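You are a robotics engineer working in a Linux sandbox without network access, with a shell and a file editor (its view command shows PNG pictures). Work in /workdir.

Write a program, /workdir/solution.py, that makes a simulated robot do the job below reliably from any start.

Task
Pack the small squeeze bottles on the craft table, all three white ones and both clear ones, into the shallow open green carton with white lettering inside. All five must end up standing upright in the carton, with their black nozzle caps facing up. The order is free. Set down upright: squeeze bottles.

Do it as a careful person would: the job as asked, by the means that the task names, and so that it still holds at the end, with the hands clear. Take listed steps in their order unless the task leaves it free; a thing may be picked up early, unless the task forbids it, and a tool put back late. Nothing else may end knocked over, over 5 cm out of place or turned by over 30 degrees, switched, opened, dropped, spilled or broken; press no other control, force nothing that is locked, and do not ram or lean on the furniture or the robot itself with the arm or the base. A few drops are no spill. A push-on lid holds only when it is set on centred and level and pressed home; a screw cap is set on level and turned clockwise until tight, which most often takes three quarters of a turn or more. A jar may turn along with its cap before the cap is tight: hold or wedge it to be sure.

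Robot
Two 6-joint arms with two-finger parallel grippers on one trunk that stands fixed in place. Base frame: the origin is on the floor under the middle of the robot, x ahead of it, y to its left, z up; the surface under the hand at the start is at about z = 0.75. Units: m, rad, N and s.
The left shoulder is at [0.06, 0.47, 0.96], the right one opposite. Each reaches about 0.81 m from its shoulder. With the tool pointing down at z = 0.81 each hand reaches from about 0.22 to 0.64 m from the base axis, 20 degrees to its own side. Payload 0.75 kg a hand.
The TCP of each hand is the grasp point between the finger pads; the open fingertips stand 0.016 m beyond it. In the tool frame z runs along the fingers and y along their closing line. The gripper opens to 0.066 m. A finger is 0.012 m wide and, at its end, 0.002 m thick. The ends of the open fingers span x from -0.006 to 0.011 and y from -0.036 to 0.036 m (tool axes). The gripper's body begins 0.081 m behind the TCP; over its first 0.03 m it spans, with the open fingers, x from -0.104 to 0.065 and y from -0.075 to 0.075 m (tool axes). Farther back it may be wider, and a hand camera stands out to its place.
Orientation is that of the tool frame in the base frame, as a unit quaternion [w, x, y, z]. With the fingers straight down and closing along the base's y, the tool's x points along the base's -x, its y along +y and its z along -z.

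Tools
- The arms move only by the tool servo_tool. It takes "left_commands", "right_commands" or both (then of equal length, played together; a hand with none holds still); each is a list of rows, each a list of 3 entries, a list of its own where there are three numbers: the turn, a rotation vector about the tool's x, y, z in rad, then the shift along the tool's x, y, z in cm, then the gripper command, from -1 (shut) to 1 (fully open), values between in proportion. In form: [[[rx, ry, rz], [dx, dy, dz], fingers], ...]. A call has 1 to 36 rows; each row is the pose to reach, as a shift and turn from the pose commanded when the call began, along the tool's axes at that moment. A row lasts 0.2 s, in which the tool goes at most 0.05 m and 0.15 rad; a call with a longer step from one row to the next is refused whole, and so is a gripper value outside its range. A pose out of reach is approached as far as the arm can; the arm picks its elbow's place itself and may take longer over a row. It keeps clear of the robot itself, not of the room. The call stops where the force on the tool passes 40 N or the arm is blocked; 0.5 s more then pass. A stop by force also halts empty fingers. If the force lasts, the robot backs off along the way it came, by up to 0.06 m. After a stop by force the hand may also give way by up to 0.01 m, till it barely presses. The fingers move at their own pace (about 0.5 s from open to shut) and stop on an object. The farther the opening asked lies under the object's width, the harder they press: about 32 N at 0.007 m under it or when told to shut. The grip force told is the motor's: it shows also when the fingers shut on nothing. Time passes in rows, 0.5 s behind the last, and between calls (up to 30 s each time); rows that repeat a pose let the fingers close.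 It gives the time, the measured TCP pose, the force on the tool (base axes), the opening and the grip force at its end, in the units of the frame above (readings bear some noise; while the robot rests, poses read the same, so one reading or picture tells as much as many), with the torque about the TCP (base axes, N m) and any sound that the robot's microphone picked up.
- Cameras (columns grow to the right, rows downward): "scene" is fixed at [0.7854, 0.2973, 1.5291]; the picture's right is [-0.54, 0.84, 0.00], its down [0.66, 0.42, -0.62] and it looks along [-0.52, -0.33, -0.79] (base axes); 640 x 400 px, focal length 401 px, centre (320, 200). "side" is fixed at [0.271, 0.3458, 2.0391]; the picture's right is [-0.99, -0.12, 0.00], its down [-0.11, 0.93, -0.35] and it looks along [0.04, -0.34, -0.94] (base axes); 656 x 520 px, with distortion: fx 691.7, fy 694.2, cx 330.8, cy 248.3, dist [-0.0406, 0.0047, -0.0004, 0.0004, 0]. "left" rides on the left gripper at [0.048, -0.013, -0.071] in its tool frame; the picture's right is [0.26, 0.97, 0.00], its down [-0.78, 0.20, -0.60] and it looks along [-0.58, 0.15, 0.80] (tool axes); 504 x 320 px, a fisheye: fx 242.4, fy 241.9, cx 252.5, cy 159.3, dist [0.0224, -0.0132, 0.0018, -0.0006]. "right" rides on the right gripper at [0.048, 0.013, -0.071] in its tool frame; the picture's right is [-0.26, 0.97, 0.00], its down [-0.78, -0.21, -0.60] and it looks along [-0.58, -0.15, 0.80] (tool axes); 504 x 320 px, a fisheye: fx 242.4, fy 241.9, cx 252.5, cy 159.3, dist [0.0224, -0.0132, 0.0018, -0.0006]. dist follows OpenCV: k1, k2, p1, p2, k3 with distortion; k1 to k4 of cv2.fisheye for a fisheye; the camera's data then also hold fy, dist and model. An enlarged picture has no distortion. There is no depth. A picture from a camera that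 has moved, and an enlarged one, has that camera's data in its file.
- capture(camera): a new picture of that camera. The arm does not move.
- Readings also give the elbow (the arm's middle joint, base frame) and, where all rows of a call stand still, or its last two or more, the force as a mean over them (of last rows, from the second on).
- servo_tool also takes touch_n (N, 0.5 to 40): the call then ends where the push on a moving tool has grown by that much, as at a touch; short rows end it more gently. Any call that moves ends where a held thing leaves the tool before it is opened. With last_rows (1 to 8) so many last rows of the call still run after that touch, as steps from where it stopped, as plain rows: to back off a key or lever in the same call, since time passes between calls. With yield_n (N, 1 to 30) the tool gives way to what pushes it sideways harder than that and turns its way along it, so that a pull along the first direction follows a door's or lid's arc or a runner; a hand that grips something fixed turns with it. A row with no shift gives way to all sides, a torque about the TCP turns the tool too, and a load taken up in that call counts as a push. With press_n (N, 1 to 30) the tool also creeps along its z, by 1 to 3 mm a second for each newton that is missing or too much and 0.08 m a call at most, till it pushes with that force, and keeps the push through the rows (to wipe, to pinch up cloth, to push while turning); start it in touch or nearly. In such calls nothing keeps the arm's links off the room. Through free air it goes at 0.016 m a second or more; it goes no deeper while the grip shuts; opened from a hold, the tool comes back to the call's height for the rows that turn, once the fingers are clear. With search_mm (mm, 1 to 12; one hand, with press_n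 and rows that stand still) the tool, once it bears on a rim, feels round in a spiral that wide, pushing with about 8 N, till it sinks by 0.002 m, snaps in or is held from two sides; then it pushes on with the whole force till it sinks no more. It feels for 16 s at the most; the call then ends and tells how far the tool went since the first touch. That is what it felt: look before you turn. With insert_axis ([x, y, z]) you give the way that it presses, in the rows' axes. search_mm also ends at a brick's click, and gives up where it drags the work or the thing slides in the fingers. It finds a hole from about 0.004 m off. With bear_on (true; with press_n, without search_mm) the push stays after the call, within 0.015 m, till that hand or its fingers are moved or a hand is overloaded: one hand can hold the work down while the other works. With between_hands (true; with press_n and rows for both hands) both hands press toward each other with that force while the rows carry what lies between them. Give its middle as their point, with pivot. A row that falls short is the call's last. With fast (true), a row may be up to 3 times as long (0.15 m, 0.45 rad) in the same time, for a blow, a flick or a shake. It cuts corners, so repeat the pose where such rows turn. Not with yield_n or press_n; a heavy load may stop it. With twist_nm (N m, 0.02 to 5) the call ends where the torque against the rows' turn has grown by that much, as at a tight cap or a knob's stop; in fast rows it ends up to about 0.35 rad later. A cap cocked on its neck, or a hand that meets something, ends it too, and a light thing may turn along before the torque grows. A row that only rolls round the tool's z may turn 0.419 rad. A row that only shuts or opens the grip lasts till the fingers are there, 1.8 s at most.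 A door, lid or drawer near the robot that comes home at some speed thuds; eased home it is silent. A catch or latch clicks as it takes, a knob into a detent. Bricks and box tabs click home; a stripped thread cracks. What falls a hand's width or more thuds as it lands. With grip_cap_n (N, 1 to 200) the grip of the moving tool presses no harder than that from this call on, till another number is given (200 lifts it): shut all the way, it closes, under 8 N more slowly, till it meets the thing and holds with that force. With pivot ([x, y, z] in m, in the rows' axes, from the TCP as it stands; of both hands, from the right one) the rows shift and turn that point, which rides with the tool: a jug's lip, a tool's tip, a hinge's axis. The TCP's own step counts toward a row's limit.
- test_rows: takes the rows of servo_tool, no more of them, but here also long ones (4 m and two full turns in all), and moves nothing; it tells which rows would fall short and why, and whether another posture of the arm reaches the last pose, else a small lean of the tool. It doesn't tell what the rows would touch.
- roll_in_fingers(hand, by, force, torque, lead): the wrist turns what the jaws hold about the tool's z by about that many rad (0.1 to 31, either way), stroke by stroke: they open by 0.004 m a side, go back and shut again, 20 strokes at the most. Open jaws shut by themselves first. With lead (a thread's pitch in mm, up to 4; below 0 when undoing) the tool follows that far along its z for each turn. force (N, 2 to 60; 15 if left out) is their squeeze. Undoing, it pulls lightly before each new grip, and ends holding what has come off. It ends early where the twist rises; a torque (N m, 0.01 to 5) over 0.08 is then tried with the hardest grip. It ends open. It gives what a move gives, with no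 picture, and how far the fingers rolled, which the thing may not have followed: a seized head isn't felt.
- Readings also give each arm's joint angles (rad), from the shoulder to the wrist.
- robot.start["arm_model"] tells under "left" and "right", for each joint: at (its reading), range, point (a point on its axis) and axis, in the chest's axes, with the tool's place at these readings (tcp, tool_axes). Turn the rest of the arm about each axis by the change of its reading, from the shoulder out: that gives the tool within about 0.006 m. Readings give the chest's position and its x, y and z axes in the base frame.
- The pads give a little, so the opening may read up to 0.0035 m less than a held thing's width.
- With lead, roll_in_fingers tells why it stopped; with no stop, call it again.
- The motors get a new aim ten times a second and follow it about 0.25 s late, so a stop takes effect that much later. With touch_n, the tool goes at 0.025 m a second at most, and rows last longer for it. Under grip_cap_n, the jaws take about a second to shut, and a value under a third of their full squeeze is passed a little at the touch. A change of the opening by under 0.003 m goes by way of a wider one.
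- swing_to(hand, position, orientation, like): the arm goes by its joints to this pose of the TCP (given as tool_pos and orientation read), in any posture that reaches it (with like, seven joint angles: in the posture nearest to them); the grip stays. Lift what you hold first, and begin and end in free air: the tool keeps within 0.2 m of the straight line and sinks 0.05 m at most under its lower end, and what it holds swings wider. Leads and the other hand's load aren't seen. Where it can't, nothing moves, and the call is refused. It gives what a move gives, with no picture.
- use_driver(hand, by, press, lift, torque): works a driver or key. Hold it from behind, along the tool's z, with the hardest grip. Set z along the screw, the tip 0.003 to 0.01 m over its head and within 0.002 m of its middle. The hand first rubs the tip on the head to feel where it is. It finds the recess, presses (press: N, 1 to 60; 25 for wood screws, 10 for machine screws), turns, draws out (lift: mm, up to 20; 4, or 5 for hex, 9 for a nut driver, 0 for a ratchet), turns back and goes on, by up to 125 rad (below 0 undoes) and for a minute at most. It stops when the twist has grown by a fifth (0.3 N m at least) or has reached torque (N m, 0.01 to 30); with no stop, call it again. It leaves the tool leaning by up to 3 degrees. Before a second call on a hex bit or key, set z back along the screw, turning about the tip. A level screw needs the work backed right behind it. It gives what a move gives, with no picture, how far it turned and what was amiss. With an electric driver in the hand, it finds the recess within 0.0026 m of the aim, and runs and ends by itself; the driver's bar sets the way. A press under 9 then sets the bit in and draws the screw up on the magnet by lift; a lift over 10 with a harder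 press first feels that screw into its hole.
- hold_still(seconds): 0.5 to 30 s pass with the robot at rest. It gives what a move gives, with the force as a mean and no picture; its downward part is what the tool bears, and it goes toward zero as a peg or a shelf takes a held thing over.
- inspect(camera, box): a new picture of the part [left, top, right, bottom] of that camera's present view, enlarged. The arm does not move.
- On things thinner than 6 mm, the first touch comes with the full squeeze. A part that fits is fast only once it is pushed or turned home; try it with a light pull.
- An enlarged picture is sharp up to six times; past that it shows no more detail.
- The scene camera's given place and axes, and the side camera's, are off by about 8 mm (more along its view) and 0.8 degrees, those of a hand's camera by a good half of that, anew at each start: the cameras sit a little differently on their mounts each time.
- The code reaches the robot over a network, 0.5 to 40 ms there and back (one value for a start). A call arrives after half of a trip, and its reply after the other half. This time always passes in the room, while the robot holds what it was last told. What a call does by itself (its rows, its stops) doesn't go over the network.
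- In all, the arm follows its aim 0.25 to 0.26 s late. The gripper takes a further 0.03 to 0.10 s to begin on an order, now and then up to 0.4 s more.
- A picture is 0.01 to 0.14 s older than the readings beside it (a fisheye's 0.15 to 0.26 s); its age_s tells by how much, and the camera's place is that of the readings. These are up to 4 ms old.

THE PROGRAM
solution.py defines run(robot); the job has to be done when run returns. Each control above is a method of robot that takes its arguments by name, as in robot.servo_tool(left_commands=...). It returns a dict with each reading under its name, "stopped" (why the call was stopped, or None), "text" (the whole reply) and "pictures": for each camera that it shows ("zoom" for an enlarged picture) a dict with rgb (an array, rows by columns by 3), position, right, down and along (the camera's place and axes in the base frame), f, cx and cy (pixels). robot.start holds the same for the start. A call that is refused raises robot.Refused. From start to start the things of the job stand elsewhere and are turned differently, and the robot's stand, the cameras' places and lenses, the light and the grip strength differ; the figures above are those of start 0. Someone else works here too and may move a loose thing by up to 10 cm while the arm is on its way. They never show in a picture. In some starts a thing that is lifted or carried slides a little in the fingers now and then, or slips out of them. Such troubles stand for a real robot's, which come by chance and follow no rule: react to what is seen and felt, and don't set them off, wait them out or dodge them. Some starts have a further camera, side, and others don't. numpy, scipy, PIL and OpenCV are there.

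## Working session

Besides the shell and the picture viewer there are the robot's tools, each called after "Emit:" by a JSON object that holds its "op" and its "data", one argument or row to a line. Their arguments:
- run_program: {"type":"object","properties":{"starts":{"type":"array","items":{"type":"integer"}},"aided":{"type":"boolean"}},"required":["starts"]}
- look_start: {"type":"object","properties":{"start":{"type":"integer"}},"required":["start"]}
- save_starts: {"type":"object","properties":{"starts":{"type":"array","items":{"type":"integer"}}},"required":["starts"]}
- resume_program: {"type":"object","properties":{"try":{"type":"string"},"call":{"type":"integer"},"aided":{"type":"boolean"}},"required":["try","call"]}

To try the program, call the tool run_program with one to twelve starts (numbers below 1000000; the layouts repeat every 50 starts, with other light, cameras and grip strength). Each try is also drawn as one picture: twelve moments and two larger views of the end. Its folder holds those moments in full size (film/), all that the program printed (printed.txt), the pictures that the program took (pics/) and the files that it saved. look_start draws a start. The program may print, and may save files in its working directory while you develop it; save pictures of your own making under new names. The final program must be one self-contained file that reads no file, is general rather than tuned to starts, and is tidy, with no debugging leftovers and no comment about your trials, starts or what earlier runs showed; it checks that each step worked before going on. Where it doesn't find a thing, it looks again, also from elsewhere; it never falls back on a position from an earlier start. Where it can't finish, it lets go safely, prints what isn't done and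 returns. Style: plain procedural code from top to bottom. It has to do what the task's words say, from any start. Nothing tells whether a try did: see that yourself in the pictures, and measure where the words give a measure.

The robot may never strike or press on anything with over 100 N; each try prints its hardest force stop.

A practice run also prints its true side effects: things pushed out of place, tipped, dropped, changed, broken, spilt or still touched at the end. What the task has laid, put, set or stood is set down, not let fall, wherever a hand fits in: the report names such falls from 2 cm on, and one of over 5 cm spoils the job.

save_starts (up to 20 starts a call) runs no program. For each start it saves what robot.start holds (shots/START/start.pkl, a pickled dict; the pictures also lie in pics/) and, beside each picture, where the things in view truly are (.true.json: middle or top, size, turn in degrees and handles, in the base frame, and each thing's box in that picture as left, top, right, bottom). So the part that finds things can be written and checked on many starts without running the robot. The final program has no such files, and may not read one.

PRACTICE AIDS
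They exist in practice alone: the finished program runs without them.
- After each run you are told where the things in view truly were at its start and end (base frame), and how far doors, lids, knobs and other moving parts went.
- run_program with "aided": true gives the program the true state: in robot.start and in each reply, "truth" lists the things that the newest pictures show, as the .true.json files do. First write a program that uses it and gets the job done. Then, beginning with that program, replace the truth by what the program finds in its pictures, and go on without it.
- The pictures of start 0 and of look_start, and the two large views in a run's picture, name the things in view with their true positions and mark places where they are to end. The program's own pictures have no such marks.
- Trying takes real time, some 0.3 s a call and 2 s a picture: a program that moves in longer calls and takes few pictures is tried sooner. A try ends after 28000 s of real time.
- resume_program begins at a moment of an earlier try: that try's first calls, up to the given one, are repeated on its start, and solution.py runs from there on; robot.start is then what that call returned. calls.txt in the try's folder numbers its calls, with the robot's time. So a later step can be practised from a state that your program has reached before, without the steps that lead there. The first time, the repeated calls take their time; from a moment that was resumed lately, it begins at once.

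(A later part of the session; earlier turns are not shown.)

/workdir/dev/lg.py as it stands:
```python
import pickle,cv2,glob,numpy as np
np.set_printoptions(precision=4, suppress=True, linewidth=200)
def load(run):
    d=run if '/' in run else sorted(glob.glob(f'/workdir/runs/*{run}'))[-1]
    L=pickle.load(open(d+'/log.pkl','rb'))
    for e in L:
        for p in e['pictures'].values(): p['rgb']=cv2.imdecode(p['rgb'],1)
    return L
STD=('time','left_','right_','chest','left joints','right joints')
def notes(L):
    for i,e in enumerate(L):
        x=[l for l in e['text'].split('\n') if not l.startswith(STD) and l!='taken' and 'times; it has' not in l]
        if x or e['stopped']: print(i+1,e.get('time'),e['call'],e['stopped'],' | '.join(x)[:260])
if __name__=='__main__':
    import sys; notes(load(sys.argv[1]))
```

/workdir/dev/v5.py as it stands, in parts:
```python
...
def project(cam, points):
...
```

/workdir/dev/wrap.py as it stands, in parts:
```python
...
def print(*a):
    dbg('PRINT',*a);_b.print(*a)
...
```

```bash
cd /workdir; f() { grep -v " move " runs/014_start$1/dbg.txt | grep -v " down \| watch \|bottle scene" | cut -c1-$2; }; echo == 516; f 516 170 | grep -n -B8 -A12 "FAILED" | head -50; echo == 500; f 500 190 | grep -B7 -A1 "FAILED" | head -90
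```

```text
== 516
2-  30.9 #13 align left [-7.2 -9.8 -2. ] [-3.6  2.9  4.3] 0.71465254 offset [-7.2 -9.8 -2. ]
3-  47.2 #21 align right [ -3.7 -12.3  -4.5] [ 1.7 -1.5  2.1] 0.65937966 offset [ -3.7 -12.3  -4.5]
4-  56.1 #24 plan 8.939 left [ 0.249  -0.1574  0.8076 -1.8003 -0.      0.7854] [ 0.5378  0.0535  0.8318 -0.1951  0.      0.7854]
5-  70.8 #31 look 0.05 tcp [ 0.2703 -0.0523  0.9316] [-17.   6.  -9.][ 1.9 -1.4 -0. ] 0.83 [-17.   6.  -9.][ 1.8 -1.8 -0.1] 0.83
6-  74.8 #35 look 0.016 tcp [ 0.2442 -0.1126  0.8471] [1. 0. 4.][-0.2 -0.2 -0. ] 0.90 [1. 0. 4.][-0.2 -0.1 -0. ] 0.90 [1. 0. 4.][-0.2 -0.  -0. ] 0.90
7-  77.1 #38 look 0.01 tcp [ 0.2375 -0.1428  0.8256] [ 1. -1.  1.][-0.  -0.2 -0. ] 0.84 [ 1. -1.  1.][-0.1 -0.1 -0. ] 0.84 [ 1. -0.  1.][-0.1 -0.3 -0. ] 0.84
8-  79.5 #41 look 0.01 tcp [ 0.2336 -0.1671  0.8035] [1. 0. 1.][-0.2  0.1 -0. ] 0.80 [5. 2. 1.][ 1.4  0.9 -0. ] 0.44 [1. 0. 1.][-0.2  0.1 -0. ] 0.80
9-  86.0 #43 STOPPED stopped in row 12 (left hand): the held thing left the tool; the commanded pose is now the measured one
10:  86.0 #43 PICK FAILED
11-  96.3 #48 carton scene [0.4596 0.0649 2.5562] 0.8006
12-  96.3 #51 plan 4.763 left [0.2624 0.2698 0.8084 0.2584 0.     0.3491] [ 0.48    0.0905  0.8325 -0.7349  0.      0.3491]
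13- 116.5 #58 look 0.05 tcp [0.2143 0.2499 0.9251] [21. -1.  6.][-3.3 -0.2 -0.1] 0.88 [19. -5.  2.][-12.3   1.6  -1.4] 0.17
14- 119.7 #62 look 0.016 tcp [0.2412 0.2491 0.8829] [-4. -2.  1.][ 0.2  0.  -0. ] 0.89 [-4. -2.  1.][ 0.2  0.  -0. ] 0.89 [-4. -2.  1.][ 0.3  0.1 -0. ] 0.89
15- 122.1 #65 look 0.01 tcp [0.251  0.2533 0.8428] [-1. -1.  1.][-0.8 -0.4 -0. ] 0.93 [-1. -1.  1.][-0.8 -0.4 -0. ] 0.93 [-1. -1.  1.][-0.9 -0.5 -0. ] 0.93
16- 124.2 #68 look 0.01 tcp [0.2597 0.2539 0.8116] [-1. -0. -1.][-0.5 -0.3 -0. ] 0.87 [-1. -0. -1.][-0.5 -0.3 -0. ] 0.88 [-1. -0. -1.][-0.6 -0.3 -0. ] 0.87
17- 131.1 #72 held [-0.8  0.3 -0. ] local [5.8 0.3 6.7] axis [ 0.4 -2.3] 0.928 w 0.0334
18- 135.2 #75 held [-0.6  0.3  1.9] local [6.6 0.3 8.1] axis [-0.5  0. ] 0.8831 w 0.0331
19- 142.7 #83 held [-0.  -0.1  0. ] local [6.6 0.2 8.2] axis [ 1.  -1.1] 0.887 w 0.0331
20- 142.7 #83 align left [ 1.8  2.8 -1.6] [-1.1 -0.5  0.5] 0.22152753 offset [-5.4 -7.  -3.6]
21- 142.7 #83 goal [0.4779 0.0924 0.774 ] local [-0.    -0.033]
22- 158.8 #95 carton scene [0.4595 0.0651 2.5543] 0.7545
== 500
 290.3 #192 carton scene [0.5354 0.0234 1.6838] 0.652
 290.3 #194 plan 2.528 right [ 0.4171 -0.1574  0.8079  0.198   0.      0.6283] [ 0.5121 -0.0473  0.8322  0.7518  0.      0.6283]
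 309.4 #201 look 0.05 tcp [ 0.3585 -0.1478  0.9317] [-12.   5.  -5.][-2.4 -4.7 -0.2] 0.82 [-30.  52.  15.][-3.4  0.3 -0.1] 0.29 [-2.  3.  2.][ 4.6  0.6 -0.2] 0.28
 313.4 #205 look 0.016 tcp [ 0.3693 -0.1521  0.8705] [-7. -1. -2.][ 0.5  0.1 -0. ] 0.81 [-7. -1. -2.][ 0.6  0.2 -0. ] 0.81 [-7. -1. -2.][ 0.7  0.2 -0. ] 0.81
 315.8 #208 look 0.01 tcp [ 0.3871 -0.1458  0.8369] [-1. -1. -0.][ 0.1  0.1 -0. ] 0.85 [-1. -1. -0.][ 0.   0.1 -0. ] 0.86 [-1. -1. -0.][ 0.2  0.1 -0. ] 0.85
 318.1 #211 look 0.01 tcp [ 0.4076 -0.1437  0.8092] [-1. -2.  0.][ 0.8  0.1 -0. ] 0.93 [ 1. -2. -4.][-2.1  0.2 -0. ] 0.39 [-1. -2.  0.][ 0.7  0.1 -0. ] 0.93
 323.8 #213 STOPPED stopped in row 12 (right hand): the held thing left the tool; the commanded pose is now the measured one
 323.8 #213 PICK FAILED
 331.1 #218 carton scene [0.5353 0.0234 1.686 ] 0.6536
 331.1 #221 aside 8.41 {'hand': 'right', 'bottle': (array([ 0.3987, -0.14  ,  0.7635]), array([-0.9048, -0.4232,  0.0472])), 'take': array([ 0.3455, -0.1649,  0.7714,  3.579 , -0.0016, -0.38
 331.1 #222 UNREACHABLE right hand would fall short: row 5, 6, 7, 8, 9, 10, 11, 12, 13, 14, 15, 16, 17 (row 5: joint 6 at its end (1 is at the shoulder); short by 0.033 m and 1.623 rad; anot
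 331.1 #223 UNREACHABLE right hand would fall short: row 5, 6, 7, 8, 9, 10, 11, 12, 13, 14, 15 (row 5: joint 6 at its end (1 is at the shoulder); short by 0.033 m and 1.623 rad; another post
 331.1 #223 aside 8.411 {'hand': 'right', 'bottle': (array([ 0.3987, -0.14  ,  0.7635]), array([-0.9048, -0.4232,  0.0472])), 'take': array([ 0.3461, -0.1646,  0.7734,  0.4374,  0.0016,  0.7
 350.5 #230 look 0.05 tcp [ 0.2466 -0.1953  0.9247] [-31.  -2. -13.][ 1.3 -2.8 -2.9] 0.42 [-25.  -0. -18.][ 1.3 -1.7  4.7] 0.37 [-35.  -4. -14.][ 6.5 -0.3 22.2] 0.29
 350.5 #230 PICK FAILED
 357.8 #234 carton scene [0.5354 0.0234 1.6848] 0.6516
--
 357.8 #240 UNREACHABLE right hand would fall short: row 5, 6, 7, 8, 9, 10, 11, 12, 13, 14, 15, 16, 17, 18 (row 5: joint 6 at its end (1 is at the shoulder); short by 0.034 m and 1.658 rad; 
 357.8 #241 UNREACHABLE right hand would fall short: row 5, 6, 7, 8, 9, 10, 11, 12, 13, 14, 15 (row 5: joint 6 at its end (1 is at the shoulder); short by 0.034 m and 1.658 rad; another post
 357.8 #241 aside 11.49 {'hand': 'right', 'bottle': (array([ 0.3987, -0.14  ,  0.7635]), array([-0.9048, -0.4231,  0.0482])), 'take': array([ 0.3421, -0.1665,  0.7693,  3.5789, -0.0016, -0.7
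 357.8 #242 UNREACHABLE right hand would fall short: row 5, 6, 7, 8, 9, 10, 11, 12, 13, 14, 15, 16, 17, 18 (row 5: joint 6 at its end (1 is at the shoulder); short by 0.033 m and 1.71 rad; a
 357.8 #243 UNREACHABLE right hand would fall short: row 5, 6, 7, 8, 9, 10, 11, 12, 13, 14, 15 (row 5: joint 6 at its end (1 is at the shoulder); short by 0.033 m and 1.71 rad; another postu
 357.8 #243 aside 12.4 {'hand': 'right', 'bottle': (array([ 0.3987, -0.14  ,  0.7635]), array([-0.9048, -0.4231,  0.0482])), 'take': array([ 0.3461, -0.1646,  0.7734,  0.4373,  0.0016,  0.73
 377.4 #250 look 0.05 tcp [ 0.2468 -0.195   0.9241] [-31.  -3. -14.][ 1.3 -2.7 -2.8] 0.42 [-26.  -1. -19.][ 1.1 -1.1  5.4] 0.34 [-37.  -5. -13.][ 4.9 -2.2 16.8] 0.25
 377.4 #250 PICK FAILED
 384.7 #254 carton scene [0.5353 0.0234 1.6835] 0.6523
--
 384.7 #260 UNREACHABLE right hand would fall short: row 5, 6, 7, 8, 9, 10, 11, 12, 13, 14, 15, 16, 17, 18 (row 5: joint 6 at its end (1 is at the shoulder); short by 0.034 m and 1.658 rad; 
 384.7 #261 UNREACHABLE right hand would fall short: row 5, 6, 7, 8, 9, 10, 11, 12, 13, 14, 15 (row 5: joint 6 at its end (1 is at the shoulder); short by 0.034 m and 1.658 rad; another post
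 384.7 #261 aside 12.69 {'hand': 'right', 'bottle': (array([ 0.3987, -0.14  ,  0.764 ]), array([-0.9049, -0.4237,  0.0415])), 'take': array([ 0.3421, -0.1666,  0.7694,  3.5794, -0.0015, -0.7
 384.7 #262 UNREACHABLE right hand would fall short: row 5, 6, 7, 8, 9, 10, 11, 12, 13, 14, 15, 16, 17, 18 (row 5: joint 6 at its end (1 is at the shoulder); short by 0.033 m and 1.71 rad; a
 384.7 #263 UNREACHABLE right hand would fall short: row 5, 6, 7, 8, 9, 10, 11, 12, 13, 14, 15 (row 5: joint 6 at its end (1 is at the shoulder); short by 0.033 m and 1.71 rad; another postu
 384.7 #263 aside 16.42 {'hand': 'right', 'bottle': (array([ 0.3987, -0.14  ,  0.764 ]), array([-0.9049, -0.4237,  0.0415])), 'take': array([ 0.3461, -0.1647,  0.7734,  0.4378,  0.0015,  0.7
 404.0 #270 look 0.05 tcp [ 0.2448 -0.1951  0.9264] [-32.  -3. -14.][ 1.2 -2.5 -2.1] 0.39 [ 22.  20. -56.][ 6.2 -3.1 18.7] 0.30
 404.0 #270 PICK FAILED
 411.3 #274 carton scene [0.5353 0.0235 1.6835] 0.6517
--
 411.3 #280 UNREACHABLE right hand would fall short: row 5, 6, 7, 8, 9, 10, 11, 12, 13, 14, 15, 16, 17, 18 (row 5: joint 6 at its end (1 is at the shoulder); short by 0.034 m and 1.658 rad; 
 411.3 #281 UNREACHABLE right hand would fall short: row 5, 6, 7, 8, 9, 10, 11, 12, 13, 14, 15 (row 5: joint 6 at its end (1 is at the shoulder); short by 0.034 m and 1.658 rad; another post
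 411.3 #281 aside 13.6 {'hand': 'right', 'bottle': (array([ 0.3985, -0.14  ,  0.7638]), array([-0.9049, -0.4234,  0.0445])), 'take': array([ 0.3419, -0.1665,  0.7694,  3.5792, -0.0016, -0.74
 411.3 #282 UNREACHABLE right hand would fall short: row 5, 6, 7, 8, 9, 10, 11, 12, 13, 14, 15, 16, 17, 18 (row 5: joint 6 at its end (1 is at the shoulder); short by 0.033 m and 1.71 rad; a
 411.3 #283 UNREACHABLE right hand would fall short: row 5, 6, 7, 8, 9, 10, 11, 12, 13, 14, 15 (row 5: joint 6 at its end (1 is at the shoulder); short by 0.033 m and 1.71 rad; another postu
 411.3 #283 aside 20.39 {'hand': 'right', 'bottle': (array([ 0.3985, -0.14  ,  0.7638]), array([-0.9049, -0.4234,  0.0445])), 'take': array([ 0.3459, -0.1646,  0.7735,  0.4376,  0.0016,  0.7
 430.7 #290 look 0.05 tcp [ 0.246  -0.1953  0.9258] [-31.  -3. -13.][ 1.3 -2.7 -2.4] 0.42 [-23.   1. -20.][ 1.2 -1.5  4.8] 0.35 [-11.  17. -10.][ 5.6 -8.5  6.1] 0.16
 430.7 #290 PICK FAILED
 438.1 #294 carton scene [0.5353 0.0236 1.6834] 0.6538
--
 438.1 #300 UNREACHABLE right hand would fall short: row 5, 6, 7, 8, 9, 10, 11, 12, 13, 14, 15, 16, 17, 18 (row 5: joint 6 at its end (1 is at the shoulder); short by 0.034 m and 1.658 rad; 
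 438.1 #301 UNREACHABLE right hand would fall short: row 5, 6, 7, 8, 9, 10, 11, 12, 13, 14, 15 (row 5: joint 6 at its end (1 is at the shoulder); short by 0.034 m and 1.658 rad; another post
 438.1 #301 aside 14.52 {'hand': 'right', 'bottle': (array([ 0.3988, -0.1401,  0.7635]), array([-0.9055, -0.4216,  0.0477])), 'take': array([ 0.3421, -0.1665,  0.7693,  3.5773, -0.0016, -0.7
 438.1 #302 UNREACHABLE right hand would fall short: row 5, 6, 7, 8, 9, 10, 11, 12, 13, 14, 15, 16, 17, 18 (row 5: joint 6 at its end (1 is at the shoulder); short by 0.033 m and 1.71 rad; a
 438.1 #303 UNREACHABLE right hand would fall short: row 5, 6, 7, 8, 9, 10, 11, 12, 13, 14, 15 (row 5: joint 6 at its end (1 is at the shoulder); short by 0.033 m and 1.71 rad; another postu
 438.1 #303 aside 24.4 {'hand': 'right', 'bottle': (array([ 0.3988, -0.1401,  0.7635]), array([-0.9055, -0.4216,  0.0477])), 'take': array([ 0.3461, -0.1646,  0.7733,  0.4357,  0.0016,  0.73
 458.0 #310 look 0.05 tcp [ 0.2467 -0.1944  0.9256] [-30.  -2. -14.][ 1.4 -2.9 -3.2] 0.42 [-17.   4. -28.][ 5.5  1.  21.5] 0.24
 458.0 #310 PICK FAILED
 465.4 #314 carton scene [0.5353 0.0233 1.6818] 0.6526
--
 465.4 #320 UNREACHABLE right hand would fall short: row 5, 6, 7, 8, 9, 10, 11, 12, 13, 14, 15, 16, 17, 18 (row 5: joint 6 at its end (1 is at the shoulder); short by 0.034 m and 1.676 rad; 
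 465.4 #321 UNREACHABLE right hand would fall short: row 5, 6, 7, 8, 9, 10, 11, 12, 13, 14, 15 (row 5: joint 6 at its end (1 is at the shoulder); short by 0.034 m and 1.676 rad; another post
 465.4 #321 aside 15.36 {'hand': 'right', 'bottle': (array([ 0.3991, -0.1408,  0.763 ]), array([-0.9084, -0.4146,  0.0531])), 'take': array([ 0.3423, -0.1668,  0.7692,  3.5697, -0.0016, -0.7
 465.4 #322 UNREACHABLE right hand would fall short: row 5, 6, 7, 8, 9, 10, 11, 12, 13, 14, 15, 16, 17, 18 (row 5: joint 6 at its end (1 is at the shoulder); short by 0.033 m and 1.71 rad; a
 465.4 #323 UNREACHABLE right hand would fall short: row 5, 6, 7, 8, 9, 10, 11, 12, 13, 14, 15 (row 5: joint 6 at its end (1 is at the shoulder); short by 0.033 m and 1.71 rad; another postu
 465.4 #323 aside 28.32 {'hand': 'right', 'bottle': (array([ 0.3991, -0.1408,  0.763 ]), array([-0.9084, -0.4146,  0.0531])), 'take': array([ 0.3464, -0.1649,  0.7732,  0.4281,  0.0016,  0.7
 486.2 #330 look 0.05 tcp [ 0.2479 -0.1942  0.9248] [-32.  -2. -12.][ 1.6 -3.4 -3.1] 0.42 [-23.   3. -20.][ 2.1 -3.6  3.6] 0.36 [ 24.  22. -56.][ 6.6 -4.3 17.7] 0.30
 486.2 #330 PICK FAILED
 493.6 #334 carton scene [0.5354 0.0235 1.684 ] 0.6512
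--
 493.6 #340 UNREACHABLE right hand would fall short: row 5, 6, 7, 8, 9, 10, 11, 12, 13, 14, 15, 16, 17, 18 (row 5: joint 6 at its end (1 is at the shoulder); short by 0.033 m and 1.676 rad; 
 493.6 #341 UNREACHABLE right hand would fall short: row 5, 6, 7, 8, 9, 10, 11, 12, 13, 14, 15 (row 5: joint 6 at its end (1 is at the shoulder); short by 0.033 m and 1.676 rad; another post
 493.6 #341 aside 16.63 {'hand': 'right', 'bottle': (array([ 0.3987, -0.1401,  0.7638]), array([-0.9053, -0.4225,  0.0439])), 'take': array([ 0.342 , -0.1665,  0.7693,  3.5782, -0.0016, -0.7
 493.6 #342 UNREACHABLE right hand would fall short: row 5, 6, 7, 8, 9, 10, 11, 12, 13, 14, 15, 16, 17, 18 (row 5: joint 6 at its end (1 is at the shoulder); short by 0.033 m and 1.71 rad; a
 493.6 #343 UNREACHABLE right hand would fall short: row 5, 6, 7, 8, 9, 10, 11, 12, 13, 14, 15 (row 5: joint 6 at its end (1 is at the shoulder); short by 0.033 m and 1.71 rad; another postu
 493.6 #343 aside 32.4 {'hand': 'right', 'bottle': (array([ 0.3987, -0.1401,  0.7638]), array([-0.9053, -0.4225,  0.0439])), 'take': array([ 0.346 , -0.1646,  0.7734,  0.4366,  0.0016,  0.74
 513.3 #350 look 0.05 tcp [ 0.2454 -0.1959  0.926 ] [-30.  -2. -14.][ 1.4 -2.8 -2.6] 0.42 [ 21.  20. -56.][ 6.4 -3.8 18.2] 0.30
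 513.3 #350 PICK FAILED
 520.6 #354 carton scene [0.5353 0.0234 1.6863] 0.6517
--
 520.6 #360 UNREACHABLE right hand would fall short: row 5, 6, 7, 8, 9, 10, 11, 12, 13, 14, 15, 16, 17, 18 (row 5: joint 6 at its end (1 is at the shoulder); short by 0.033 m and 1.676 rad; 
 520.6 #361 UNREACHABLE right hand would fall short: row 5, 6, 7, 8, 9, 10, 11, 12, 13, 14, 15 (row 5: joint 6 at its end (1 is at the shoulder); short by 0.033 m and 1.676 rad; another post
 520.6 #361 aside 17.5 {'hand': 'right', 'bottle': (array([ 0.3987, -0.1401,  0.7636]), array([-0.9052, -0.4223,  0.0477])), 'take': array([ 0.342 , -0.1665,  0.7694,  3.578 , -0.0016, -0.73
 520.6 #362 UNREACHABLE right hand would fall short: row 5, 6, 7, 8, 9, 10, 11, 12, 13, 14, 15, 16, 17, 18 (row 5: joint 6 at its end (1 is at the shoulder); short by 0.033 m and 1.71 rad; a
 520.6 #363 UNREACHABLE right hand would fall short: row 5, 6, 7, 8, 9, 10, 11, 12, 13, 14, 15 (row 5: joint 6 at its end (1 is at the shoulder); short by 0.033 m and 1.71 rad; another postu
 520.6 #363 aside 36.39 {'hand': 'right', 'bottle': (array([ 0.3987, -0.1401,  0.7636]), array([-0.9052, -0.4223,  0.0477])), 'take': array([ 0.3461, -0.1646,  0.7734,  0.4364,  0.0016,  0.7
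 540.2 #370 look 0.05 tcp [ 0.2464 -0.1951  0.9252] [-30.  -2. -15.][ 1.4 -2.9 -2.8] 0.42 [-17.   4. -28.][ 5.3  1.2 21.4] 0.25
 540.2 #370 PICK FAILED
 547.5 #374 carton scene [0.5353 0.0233 1.6826] 0.6518
--
 547.5 #380 UNREACHABLE right hand would fall short: row 5, 6, 7, 8, 9, 10, 11, 12, 13, 14, 15, 16, 17, 18 (row 5: joint 6 at its end (1 is at the shoulder); short by 0.034 m and 1.676 rad; 
 547.5 #381 UNREACHABLE right hand would fall short: row 5, 6, 7, 8, 9, 10, 11, 12, 13, 14, 15 (row 5: joint 6 at its end (1 is at the shoulder); short by 0.034 m and 1.676 rad; another post
 547.5 #381 aside 18.58 {'hand': 'right', 'bottle': (array([ 0.3996, -0.1416,  0.7635]), array([-0.912 , -0.4077,  0.045 ])), 'take': array([ 0.3425, -0.1671,  0.7692,  3.5619, -0.0016, -0.7
```

```bash
cd /workdir; grep -v " move " runs/014_start516/dbg.txt | tail -22 | cut -c1-200 | grep -v " down "; echo; grep -v " move " runs/014_start504/dbg.txt | grep -v " down \| look \| held \| watch " | tail -32 | cut -c1-160; python3 - <<'E'
import sys;sys.path.insert(0,'dev')
from lg import *
import cv2
L=load('014_start500');a=L[229]['pictures']['right']['rgb'];s=[e for e in L[214:220] if 'scene' in e['pictures']][0]['pictures']['scene']['rgb']
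M=load('014_start516');b=[e for e in M if 'scene' in e['pictures'] and e['call']=='capture'][-1]['pictures']['scene']['rgb']
N=load('014_start504');c=[e for e in N if 'scene' in e['pictures'] and e['call']=='capture'][-1]['pictures']['scene']['rgb']
cv2.imwrite('m.png',np.vstack([np.hstack([cv2.resize(a,(640,400)),s]),np.hstack([b,c])])[...,::-1])
E
```

```text
 336.4 #209 look 0.016 tcp [ 0.4914 -0.1418  0.8573] [ 2. -1.  0.][-1.  -2.1 -0. ] 0.87 [ 2. -1.  0.][-0.9 -1.9 -0. ] 0.87
 338.7 #212 look 0.01 tcp [ 0.5012 -0.12    0.8326] [0. 0. 0.][-0.  -0.2 -0. ] 0.88 [0. 1. 0.][-0.  -0.3 -0. ] 0.88 [0. 0. 0.][-0.  -0.2 -0. ] 0.88
 341.1 #215 look 0.01 tcp [ 0.5068 -0.1005  0.8042] [1. 0. 0.][-0.2 -0.2 -0. ] 0.92 [1. 0. 0.][-0.2 -0.2 -0. ] 0.92 [1. 0. 0.][-0.2 -0.2 -0. ] 0.92
 348.0 #219 held [-2.7  1.2  2.3] local [6.3 0.  4.8] axis [ 0.6 -1.4] 0.9119 w 0.0333
 351.6 #223 held [ 0.1 -0.1  0. ] local [ 6.3 -0.   4.8] axis [0.3 1.8] 0.9131 w 0.0333
 352.5 #225 watch scene 1.964 0.5604 0.5646 
 357.1 #229 watch scene 158.1 0.4119 0.3548 
 359.2 #231 held [ 0.2  0.1 -0.1] local [6.3 0.  4.8] axis [0.6 2.2] 0.9181 w 0.0333
 359.2 #231 align right [-4.4  2.  -1. ] [ 1.3  0.4 -0.7] 0.2766575 offset [ -4.5 -10.7  -4.9]
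 359.2 #231 goal [0.4795 0.0118 0.774 ] local [-0.046  0.033]
 379.0 #244 carton scene [0.4589 0.0647 2.5646] 0.7033
 379.0 #244 bottle scene [0.4848 0.0915 0.7738]  0.775 0.775
 379.0 #245 bottle scene [0.4267 0.1285 0.7739]  0.6856 0.732
 379.0 #246 bottle scene [ 0.2287 -0.1533  0.7681] [-0.4082  0.9128 -0.0139] 0.6789 0.7361
 379.0 #247 bottle scene [0.3871 0.0752 0.774 ]  0.6722 0.7279
 379.0 #248 bottle scene [0.4848 0.0118 0.774 ]  0.6059 0.7553
 379.0 #249 PRINT Not done: 4 of 5 bottles stand in the carton; 0 stand outside it, 1 lie on their side and 0 were not seen.

 238.0 #157 bottle scene [0.3988 0.168  0.75  ]  0.9002 0.9002
 238.0 #157 bottle scene [0.5616 0.0106 0.774 ]  0.812 0.812
 238.0 #157 bottle scene [0.5949 0.102  0.774 ]  0.7521 0.7521
 238.0 #158 bottle scene [ 0.6018 -0.2136  0.7501]  0.706 0.771
 238.0 #159 bottle scene [ 0.6478 -0.0278  0.7738]  0.6784 0.7348
 238.0 #159 plan 5.904 left [0.4012 0.1681 0.8082 0.0573 0.     0.6283] [ 0.5363  0.0715  0.8322 -0.4359  0.      0.6283]
 279.2 #189 align left [ 5.4 -3.  -1. ] [-1.   0.7 -0.8] 0.3087876 offset [-13.4 -35.5  -1.8]
 279.2 #189 goal [0.5341 0.0725 0.774 ] local [0.069 0.033]
 297.2 #202 carton scene [0.5902 0.0205 1.946 ] 0.6378
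 297.2 #202 bottle scene [0.5949 0.102  0.774 ]  0.7649 0.7649
 297.2 #202 bottle scene [0.562  0.0123 0.774 ]  0.7525 0.7525
 297.2 #203 bottle scene [ 0.6016 -0.2137  0.7501]  0.702 0.7704
 297.2 #204 bottle scene [ 0.6478 -0.028   0.7738]  0.6804 0.7338
 297.2 #205 bottle scene [0.5412 0.069  0.7741]  0.5907 0.6239
 320.6 #212 bottle left [0.5419 0.0753 0.7761]  0.7596 0.7596
 320.6 #212 plan 2.956 right [ 0.603  -0.2117  0.8083  0.9656  0.      0.6283] [ 0.5862 -0.0539  0.8322  0.93    0.      0.6283]
 361.1 #243 align right [ 0.2 -0.8  2. ] [-0.6 -0.4 -1.5] 0.22599572 offset [-16.1 -18.4   7.2]
 361.1 #243 goal [ 0.5848 -0.0558  0.774 ] local [-0.069  0.033]
 379.0 #256 carton scene [0.5893 0.0203 1.9589] 0.6984
 379.0 #256 bottle scene [0.5951 0.1016 0.7739]  0.7633 0.7633
 379.0 #257 bottle scene [ 0.648  -0.028   0.7738]  0.6896 0.7427
 379.0 #258 bottle scene [ 0.5841 -0.055   0.7739]  0.6813 0.7205
 379.0 #259 bottle scene [0.5623 0.0118 0.7739]  0.6523 0.6407
 379.0 #260 bottle scene [0.5416 0.069  0.7741]  0.6082 0.6409
 402.0 #267 bottle left [0.5421 0.0748 0.7746]  0.7654 0.7654
 402.0 #267 bottle left [0.5612 0.0197 0.7758]  0.6703 0.6703
 421.6 #274 bottle right [0.5707 0.0215 0.7756]  0.713 0.713
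 455.4 #288 bottle left [0.5635 0.0167 0.7697]  0.6948 0.6948
 489.0 #302 bottle right [0.7029 0.0037 0.7553]  0.726 0.726
 489.0 #302 plan 252.5 right [ 0.586  -0.0535  0.8322  0.6697  0.      0.6283] [ 0.5868 -0.0545  0.8322  0.6678  0.      0.6283]
 489.0 #303 plan 254.1 left [ 0.5441  0.0744  0.8324 -0.1631  0.      0.7854] [ 0.5347  0.0713  0.8318 -0.1767  0.      0.7854]
 489.0 #305 PRINT Not done: 4 of 5 bottles stand in the carton; 1 stand outside it, 0 lie on their side and 0 were not seen.
```

View /workdir/m.png

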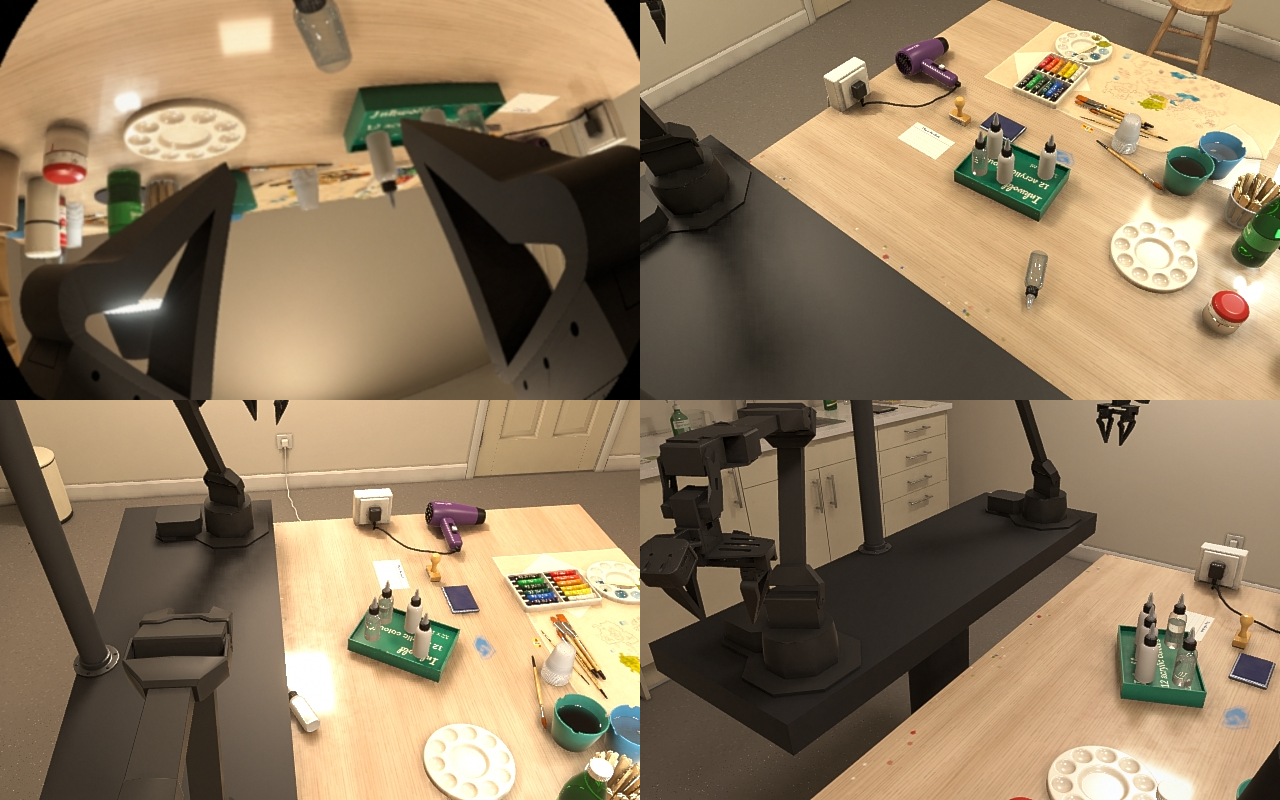

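```bash
cd /workdir; grep -l "held thing left" runs/*/dbg.txt | while read f; do echo $f $(grep -A1 "held thing left" $f | grep -c STOPPED); done | tr '\n' ';'; echo; python3 - <<'E'
import sys,pickle;sys.path.insert(0,'dev')
import numpy as np;np.set_printoptions(precision=3,suppress=True)
for r in ('010_start156','010_start157','014_start500','014_start516'):
    L=pickle.load(open(f'runs/{r}/log.pkl','rb'))
    for i,e in enumerate(L):
        if e['stopped'] and 'held thing' in e['stopped']:
            h='left' if '(left' in e['stopped'] else 'right'
            print(r,i+1,e['stopped'][:18],'from',np.array(L[i-1][h+'_tool_pos']),'at',np.array(e[h+'_tool_pos']),'w',L[i-1][h+'_gripper_width'],L[i-1][h+'_grasp_force'],[l for l in e['text'].split('\n') if 'ound' in l or 'thud' in l])
            for k in range(i,i+8):
                if L[k].get('truth') and L[k]['call']=='capture':
                    print('   ',[np.array(t['centre']) for t in L[k]['truth'] if 'squeeze' in t['name'] and np.linalg.norm(np.array(t['centre'][:2])-e[h+'_tool_pos'][:2])<0.12]);break
E
python3 - <<'E'
import sys,pickle;sys.path.insert(0,'dev')
from v5 import *
ims=[]
for n in (516,506,14,504):
    if n in (504,516):
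        from lg import load
        p=[e for e in load(f'014_start{n}') if 'scene' in e['pictures'] and e['call']=='capture'][-1]['pictures']['scene']
    else: p=pickle.load(open(f'shots/{n}/start.pkl','rb'))['pictures']['scene']
    im=np.ascontiguousarray((255*(p['rgb']/255.)**0.6).astype(np.uint8)[...,::-1])
    for (x,z),col in (((0.175,0.825),(0,0,255)),((0.175,0.775),(0,255,255)),((0.18,0.75),(255,0,0))):
        for q in project(p,np.array([[x,y,z] for y in np.arange(-0.6,0.61,0.02)])): cv2.circle(im,tuple(q.astype(int).tolist()),1,col,-1)
    ims.append(im)
cv2.imwrite('m.png',np.vstack([np.hstack(ims[:2]),np.hstack(ims[2:])]))
E
```

```text
runs/010_start156/dbg.txt 1;runs/010_start157/dbg.txt 1;runs/012_start200/dbg.txt 4;runs/012_start201/dbg.txt 1;runs/012_start202/dbg.txt 1;runs/014_start500/dbg.txt 1;runs/014_start510/dbg.txt 1;runs/014_start516/dbg.txt 1;
010_start156 74 stopped in row 12  from [0.387 0.328 0.804] at [0.385 0.33  0.984] w 0.0347 19.7 ['heard: thud']
    [array([0.372, 0.326, 0.794]), array([0.276, 0.295, 0.794])]
010_start157 255 stopped in row 10  from [0.279 0.317 0.81 ] at [0.277 0.318 0.946] w 0.0339 17.5 []
    [array([0.267, 0.321, 0.794])]
014_start500 213 stopped in row 12  from [ 0.409 -0.143  0.809] at [ 0.408 -0.143  0.973] w 0.0333 19.2 []
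    [array([ 0.365, -0.158,  0.767])]
014_start516 43 stopped in row 12  from [ 0.234 -0.168  0.804] at [ 0.233 -0.169  0.966] w 0.0337 18.5 ['heard: thud']
    [array([ 0.204, -0.12 ,  0.767])]
```

View /workdir/m.png

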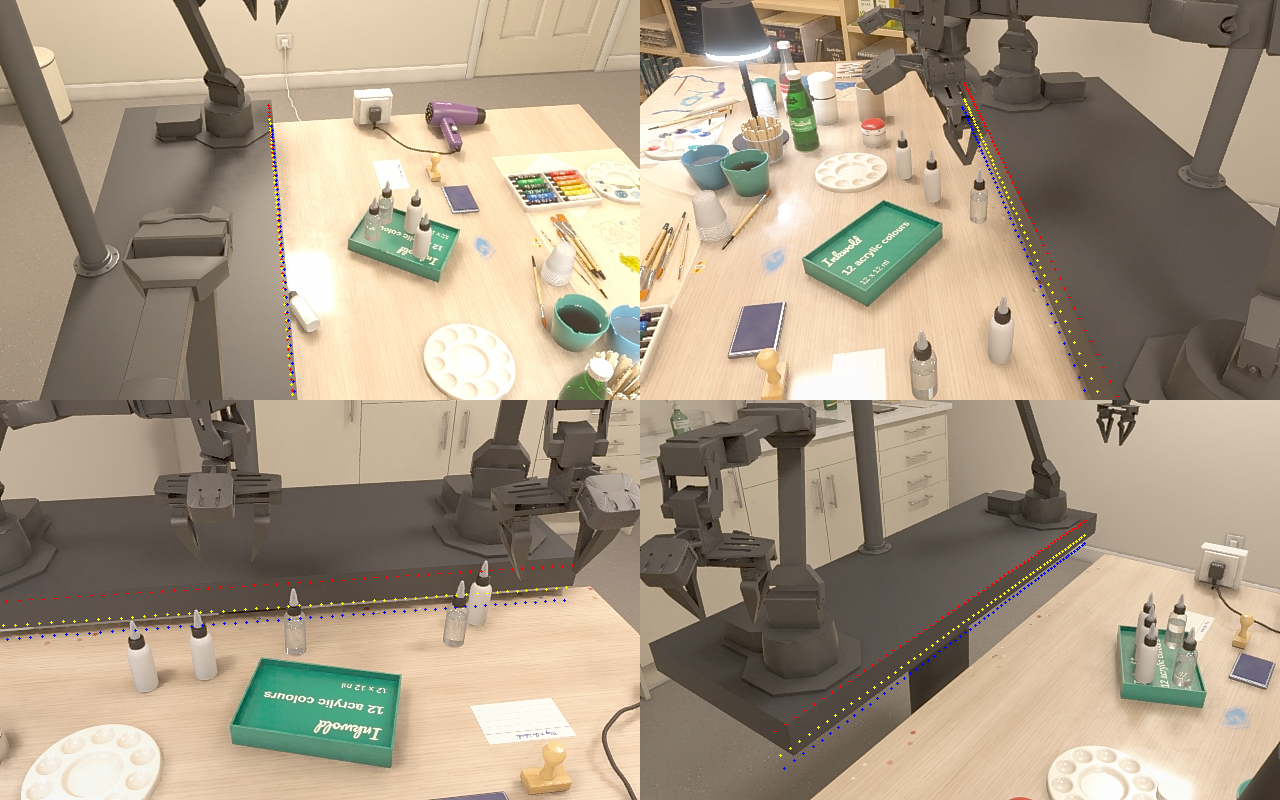

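```bash
cd /workdir; python3 - <<'E'
import sys,pickle;sys.path.insert(0,'dev')
import numpy as np;np.set_printoptions(precision=3,suppress=True)
for r in ('012_start200','012_start201','012_start202','014_start510'):
    L=pickle.load(open(f'runs/{r}/log.pkl','rb'))
    for i,e in enumerate(L):
        if e['stopped'] and 'held thing' in e['stopped']:
            h='left' if '(left' in e['stopped'] else 'right'
            P=[x for x in L[:i] if h+'_tool_pos' in x][-1]
            print(r,i+1,e['stopped'][:18],'from',np.array(P[h+'_tool_pos']),'at',np.array(e[h+'_tool_pos']),'w',P[h+'_gripper_width'],P[h+'_grasp_force'],[l for l in e['text'].split('\n') if 'heard' in l])
            for k in range(i,i+8):
                if L[k].get('truth') and L[k]['call']=='capture':
                    print('   ',[np.array(t['centre']) for t in L[k]['truth'] if 'squeeze' in t['name'] and np.linalg.norm(np.array(t['centre'][:2])-e[h+'_tool_pos'][:2])<0.12]);break
E
for n in 200 215 211; do echo == $n; grep -v " move " runs/012_start$n/dbg.txt | grep "RECOVER\|FAILED\|STOPPED\|PRINT\|aside\|bottle.*\] \[" | sed 's/array//g' | cut -c1-200 | awk '!/aside/ || ++k%3==1' | tail -14; done
```

```text
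012_start200 41 stopped in row 11  from [ 0.411 -0.146  0.804] at [ 0.41  -0.149  0.955] w 0.0336 17.9 []
    [array([ 0.418, -0.248,  0.794]), array([ 0.419, -0.172,  0.794])]
012_start200 106 stopped in row 11  from [0.422 0.127 0.809] at [0.422 0.128 0.957] w 0.0344 18.2 []
    [array([0.415, 0.137, 0.794])]
012_start200 171 stopped in row 12  from [ 0.413 -0.251  0.801] at [ 0.415 -0.25   0.965] w 0.0339 18.2 []
    [array([ 0.406, -0.306,  0.767]), array([ 0.419, -0.172,  0.794])]
012_start200 266 stopped in row 11  from [ 0.269 -0.228  0.799] at [ 0.27  -0.229  0.943] w 0.0334 18.3 []
    [array([ 0.264, -0.227,  0.794])]
012_start201 401 stopped in row 9 ( from [0.432 0.259 0.808] at [0.433 0.258 0.921] w 0.0343 19.3 []
    [array([0.428, 0.256, 0.794])]
012_start202 84 stopped in row 12  from [ 0.299 -0.063  0.809] at [ 0.3   -0.061  0.978] w 0.0335 18.3 ['heard: thud']
    [array([ 0.305, -0.104,  0.767])]
014_start510 42 stopped in row 9 ( from [0.316 0.395 0.81 ] at [0.311 0.396 0.913] w 0.0333 19.8 []
    [array([0.413, 0.41 , 0.794]), array([0.308, 0.399, 0.794])]
== 200
 443.3 #244 bottle left [0.508  0.0836 0.778 ] [0.919  0.376  0.1183] 0.7366 0.7366
 473.7 #266 STOPPED stopped in row 11 (right hand): the held thing left the tool; the commanded pose is now the measured one
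 473.7 #266 PICK FAILED
 484.3 #272 bottle scene [0.4983 0.0824 0.7929] [ 0.9404  0.3401 -0.0085] 0.6958 0.7119
 484.3 #274 bottle side [0.4962 0.0799 0.7917] [ 0.9385  0.345  -0.0118] 0.651 0.703
 513.4 #282 bottle left [0.5068 0.0846 0.7792] [0.9204 0.3744 0.1131] 0.713 0.713
 566.2 #303 bottle left [0.5058 0.0827 0.7796] [0.9211 0.3822 0.0739] 0.7073 0.7073
 645.4 #360 bottle scene [0.4982 0.0825 0.793 ] [ 0.9397  0.3418 -0.0106] 0.7039 0.721
 678.7 #381 RECOVER induced drop 0.1886 [ 0.4201  0.0004  0.9931 -1.3633 -0.001   0.6249]
 683.1 #383 PUT FAILED
 690.5 #387 bottle scene [0.4981 0.0826 0.7929] [ 0.94    0.341  -0.0117] 0.7044 0.7226
 753.7 #434 bottle scene [0.4985 0.0823 0.793 ] [ 0.9396  0.3423 -0.0077] 0.7097 0.7255
 820.5 #491 bottle scene [0.4981 0.0826 0.7927] [ 0.9399  0.3414 -0.0105] 0.7072 0.7206
 820.5 #492 PRINT Not done: 4 of 5 bottles stand in the carton; 0 stand outside it, 1 lie on their side and 0 were not seen.
== 215
 145.5 #92 RECOVER induced drop 0.8301 [ 0.4377  0.0986  0.9867 -0.575   0.0021  0.1821]
 150.2 #94 PUT FAILED
 312.9 #201 RECOVER induced drop 0.7194 [ 0.4522  0.0024  0.9878  1.3264 -0.0029  0.6359]
 317.6 #203 PUT FAILED
 325.1 #206 bottle scene [0.447  0.0306 0.7723] [ 0.8717  0.4896 -0.0175] 0.7566 0.7566
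 354.6 #216 PRINT Not done: 4 of 5 bottles stand in the carton; 0 stand outside it, 1 lie on their side and 0 were not seen.
== 211
 122.6 #84 RECOVER induced drop 0.4197 [ 0.4675 -0.0553  0.9908  0.0275  0.0006  0.7843]
 126.8 #86 PUT FAILED
 133.1 #89 bottle scene [ 0.4037 -0.122   0.7676] [-0.544   0.839  -0.0075] 0.8732 0.8732
 133.1 #90 aside 9.681 {'hand': 'right', 'bottle': (([ 0.4037, -0.122 ,  0.7676]), ([-0.544 ,  0.839 , -0.0075])), 'take': ([ 0.3704, -0.0731,  0.7721,  2.1481, -0.2666, -0.4441]), 'goal': (([ 0.33, -
 311.9 #199 RECOVER induced drop 0.5372 [ 0.4114  0.1196  0.9896 -1.1772  0.0041  0.3513]
 316.1 #201 PUT FAILED
 322.8 #204 bottle scene [0.44   0.1271 0.7662] [0.6594 0.7517 0.0126] 0.8494 0.8494
 383.7 #248 bottle scene [0.4408 0.1262 0.7667] [0.6497 0.7602 0.0057] 0.8446 0.8446
 443.0 #291 bottle scene [0.44   0.1264 0.7664] [0.6568 0.754  0.0023] 0.8381 0.8381
 443.0 #292 PRINT Not done: 4 of 5 bottles stand in the carton; 0 stand outside it, 1 lie on their side and 0 were not seen.
```

```bash
cd /workdir; python3 - <<'E'
import sys,pickle,glob;sys.path.insert(0,'dev')
import numpy as np;np.set_printoptions(precision=3,suppress=True)
for d in sorted(glob.glob('runs/*/log.pkl')):
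    L=pickle.load(open(d,'rb'));n=0;ev=[];F=[]
    for i,e in enumerate(L[1:],1):
        if e['call']!='servo_tool': continue
        h='left' if 'left_commands' in e['args'] else 'right'
        P=[x for x in L[:i] if h+'_tool_pos' in x][-1]
        if P[h+'_gripper_width']>0.04 and 0.025<e[h+'_gripper_width']<0.04: n+=1;F.append(e[h+'_grasp_force'])
        if 0.025<P[h+'_gripper_width']<0.04 and e[h+'_gripper_width']<0.02: ev.append((i+1,(e['stopped'] or '')[:17]))
    print(d.split('/')[1],n,'%.0f'%np.mean(F or [0]),ev or '',end=' | ')
E
echo; grep -n "grip_cap" dev/v2.py dev/v3.py dev/v4.py | cut -c1-170; grep -n -A8 "fingers(robot, hand, SHUT)" dev/v3.py | cut -c1-170; sed -n '/^def move/,/^def settle/p' dev/v3.py | cut -c1-150
```

```text
dev/v2.py:460:    fingers(robot, hand, 0.0, 5, grip_cap_n=20)
dev/v3.py:473:    return move(robot, hand, aim(hand), hold=5 if opening == SHUT else 3, grip_cap_n=20)
dev/v4.py:517:    return move(robot, hand, aim(hand), hold=5 if opening == SHUT else 3, grip_cap_n=20)
870:    if not fingers(robot, hand, SHUT) or abs(arm["width"] - 2 * RADIUS + 0.003) > 0.005:
871-        fingers(robot, hand, WIDE)
872-        return False
873-    axes = arm["rot"] @ arm["skew"]
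874-    arm["load"] = (bottle[0] - arm["pos"]) @ axes, bottle[1] @ axes
875-    return move(robot, hand, at_height(aim(hand), TRAVEL + 0.01), 0.025) and holding(hand)
876-
877-
878-def load_pose(hand):
def move(robot, hand, pose, step=0.04, hold=0, **options):
    """Goes straight to a pose, easing in and out. False if the robot stopped the move."""
    arm, start = arms[hand], aim(hand)
    change = pose - start
    count = int(np.ceil(1.5 * max(length(change[:3]) / step, np.abs(change[3:]).sum() / 0.145, 1e-3)))
    t = np.minimum(np.arange(1, count + hold + 1) / count, 1)
    arm["parked"] = False
    for path in np.array_split(start + (t * t * (3 - 2 * t))[:, None] * change, int(np.ceil(len(t) / 36))):
        reply = robot.servo_tool(**rows(hand, path), **options)
        read(reply)
        dbg("move", hand, path[-1], "err", np.round(1000 * (arm["pos"] - path[-1, :3]), 1), "F", reply[hand + "_wrist_force"], "w", arm["width"], [l f
        arm["aim"] = path[-1, :3], attitude(path[-1]) @ arm["skew"].T
        arm["astray"] |= "out of reach" in reply["text"]
        if reply["stopped"]:
            arm.update(aim=(arm["pos"], arm["rot"]), astray=True)
            return False
    return True


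def settle(robot, hand, pose, tolerance):Traceback (most recent call last):
  File "<stdin>", line 6, in <module>
KeyError: 'call'
```

```bash
cd /workdir; python3 - <<'E'
import sys,pickle,glob;sys.path.insert(0,'dev')
import numpy as np;np.set_printoptions(precision=3,suppress=True)
for d in sorted(glob.glob('runs/*/log.pkl')):
    L=pickle.load(open(d,'rb'));n=0;ev=[];F=[];W={}
    for i,e in enumerate(L):
        for h in ('left','right'):
            w=e.get(h+'_gripper_width')
            if w is None: continue
            p=W.get(h,w);W[h]=w
            if p>0.04 and 0.025<w<0.04: n+=1;F.append(e[h+'_grasp_force'])
            if 0.025<p<0.04 and w<0.02: ev.append((i+1,(e['stopped'] or '')[8:17]))
    print(d.split('/')[1].replace('_start',':'),n,'%.0f'%np.mean(F or [0]),ev or '',end=' | ')
E
```

```text
002:0 0 0  | 003:16 0 0  | 003:8 0 0  | 004:0 4 19  | 006:1 5 20  | 006:2 5 19  | 006:3 5 18  | 006:4 0 0  | 006:5 4 18  | 006:6 5 21  | 007:10 4 17  | 007:11 5 19  | 007:12 5 20  | 007:13 5 18  | 007:14 5 19  | 007:15 5 19  | 007:16 5 18  | 007:4 5 19  | 007:5 5 18  | 007:7 5 19  | 007:8 5 19  | 007:9 5 21  | 008:50 0 0  | 008:51 0 0  | 008:54 0 0  | 008:58 3 19  | 008:62 0 0  | 008:66 5 19  | 009:100 5 18  | 009:101 5 20  | 009:104 5 19  | 009:108 5 20  | 009:112 5 21  | 009:117 5 19  | 009:118 5 16  | 009:119 5 19  | 010:150 7 18  | 010:152 12 19  | 010:153 8 22  | 010:155 7 19  | 010:156 6 19 [(74, 'in row 12')] | 010:157 8 17 [(255, 'in row 10')] | 012:200 11 18 [(41, 'in row 11'), (106, 'in row 11'), (171, 'in row 12'), (266, 'in row 11')] | 012:201 11 19 [(401, 'in row 9 ')] | 012:202 9 19 [(84, 'in row 12')] | 012:206 8 19  | 012:209 5 19  | 012:211 7 18  | 012:213 7 18  | 012:215 5 19  | 014:209 5 19  | 014:500 5 20 [(213, 'in row 12')] | 014:503 5 19  |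 014:504 5 19  | 014:506 5 19  | 014:510 6 19 [(42, 'in row 9 ')] | 014:516 5 19 [(43, 'in row 12')] | 014:519 5 18  | 
```

```bash
cd /workdir; for v in v3 v5; do sed -n '/^def grip_pose/,/^def options/p' dev/$v.py | head -6; grep -n "^SHUT\|^TRAVEL\|^RADIUS" dev/$v.py; done; (cat dev/v3.py dev/wrap.py; printf '\nROUNDS=1\n') > solution.py; sed -n '/^def run/,$p' dev/v3.py | head -14
```

```text
def grip_pose(hand, bottle, rots):
    """Pinches a standing bottle above its middle, a lying one with the fingertips just off the table."""
    foot, axis = bottle
    point = foot + (MIDDLE - 0.008 * rots[..., 2] @ axis)[..., None] * axis - 0.003 * rots[..., 0]
    return pose_of(hand, point - (0 if upright(bottle) else 0.007 * rots[..., 2]), rots)

23:RADIUS, MIDDLE, COLLAR = 0.018, 0.05, 0.086
27:TRAVEL, STAND_OFF = 0.985, 0.925
28:SHUT, LOOSE, WIDE, FULL = 0.0, 0.048, 0.06, 0.066
def grip_pose(hand, bottle, rots):
    """Pinches a standing bottle above its middle, a lying one with the fingertips just off the table."""
    foot, axis = bottle
    point = foot + (MIDDLE - 0.008 * rots[..., 2] @ axis)[..., None] * axis - 0.003 * rots[..., 0]
    return pose_of(hand, point - (0 if upright(bottle) else 0.007 * rots[..., 2]), rots)

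23:RADIUS, MIDDLE, COLLAR = 0.018, 0.05, 0.086
27:TRAVEL, STAND_OFF = 0.985, 0.925
28:SHUT, LOOSE, WIDE, FULL = 0.0, 0.048, 0.06, 0.066
def run(robot):
    set_up(robot)
    carton, bottles = None, []
    for _ in range(ROUNDS):
        for hand in HANDS:
            park(robot, hand)
        carton, bottles = survey(robot)
        if carton is None or sum(map(packed, bottles)) == BOTTLES:
            break
        step = plan_packing(robot, carton, bottles)
        if step is None:
            break
        hand = step["hand"]
        if not (holding(hand) or pick(robot, step, carton, bottles)):
```

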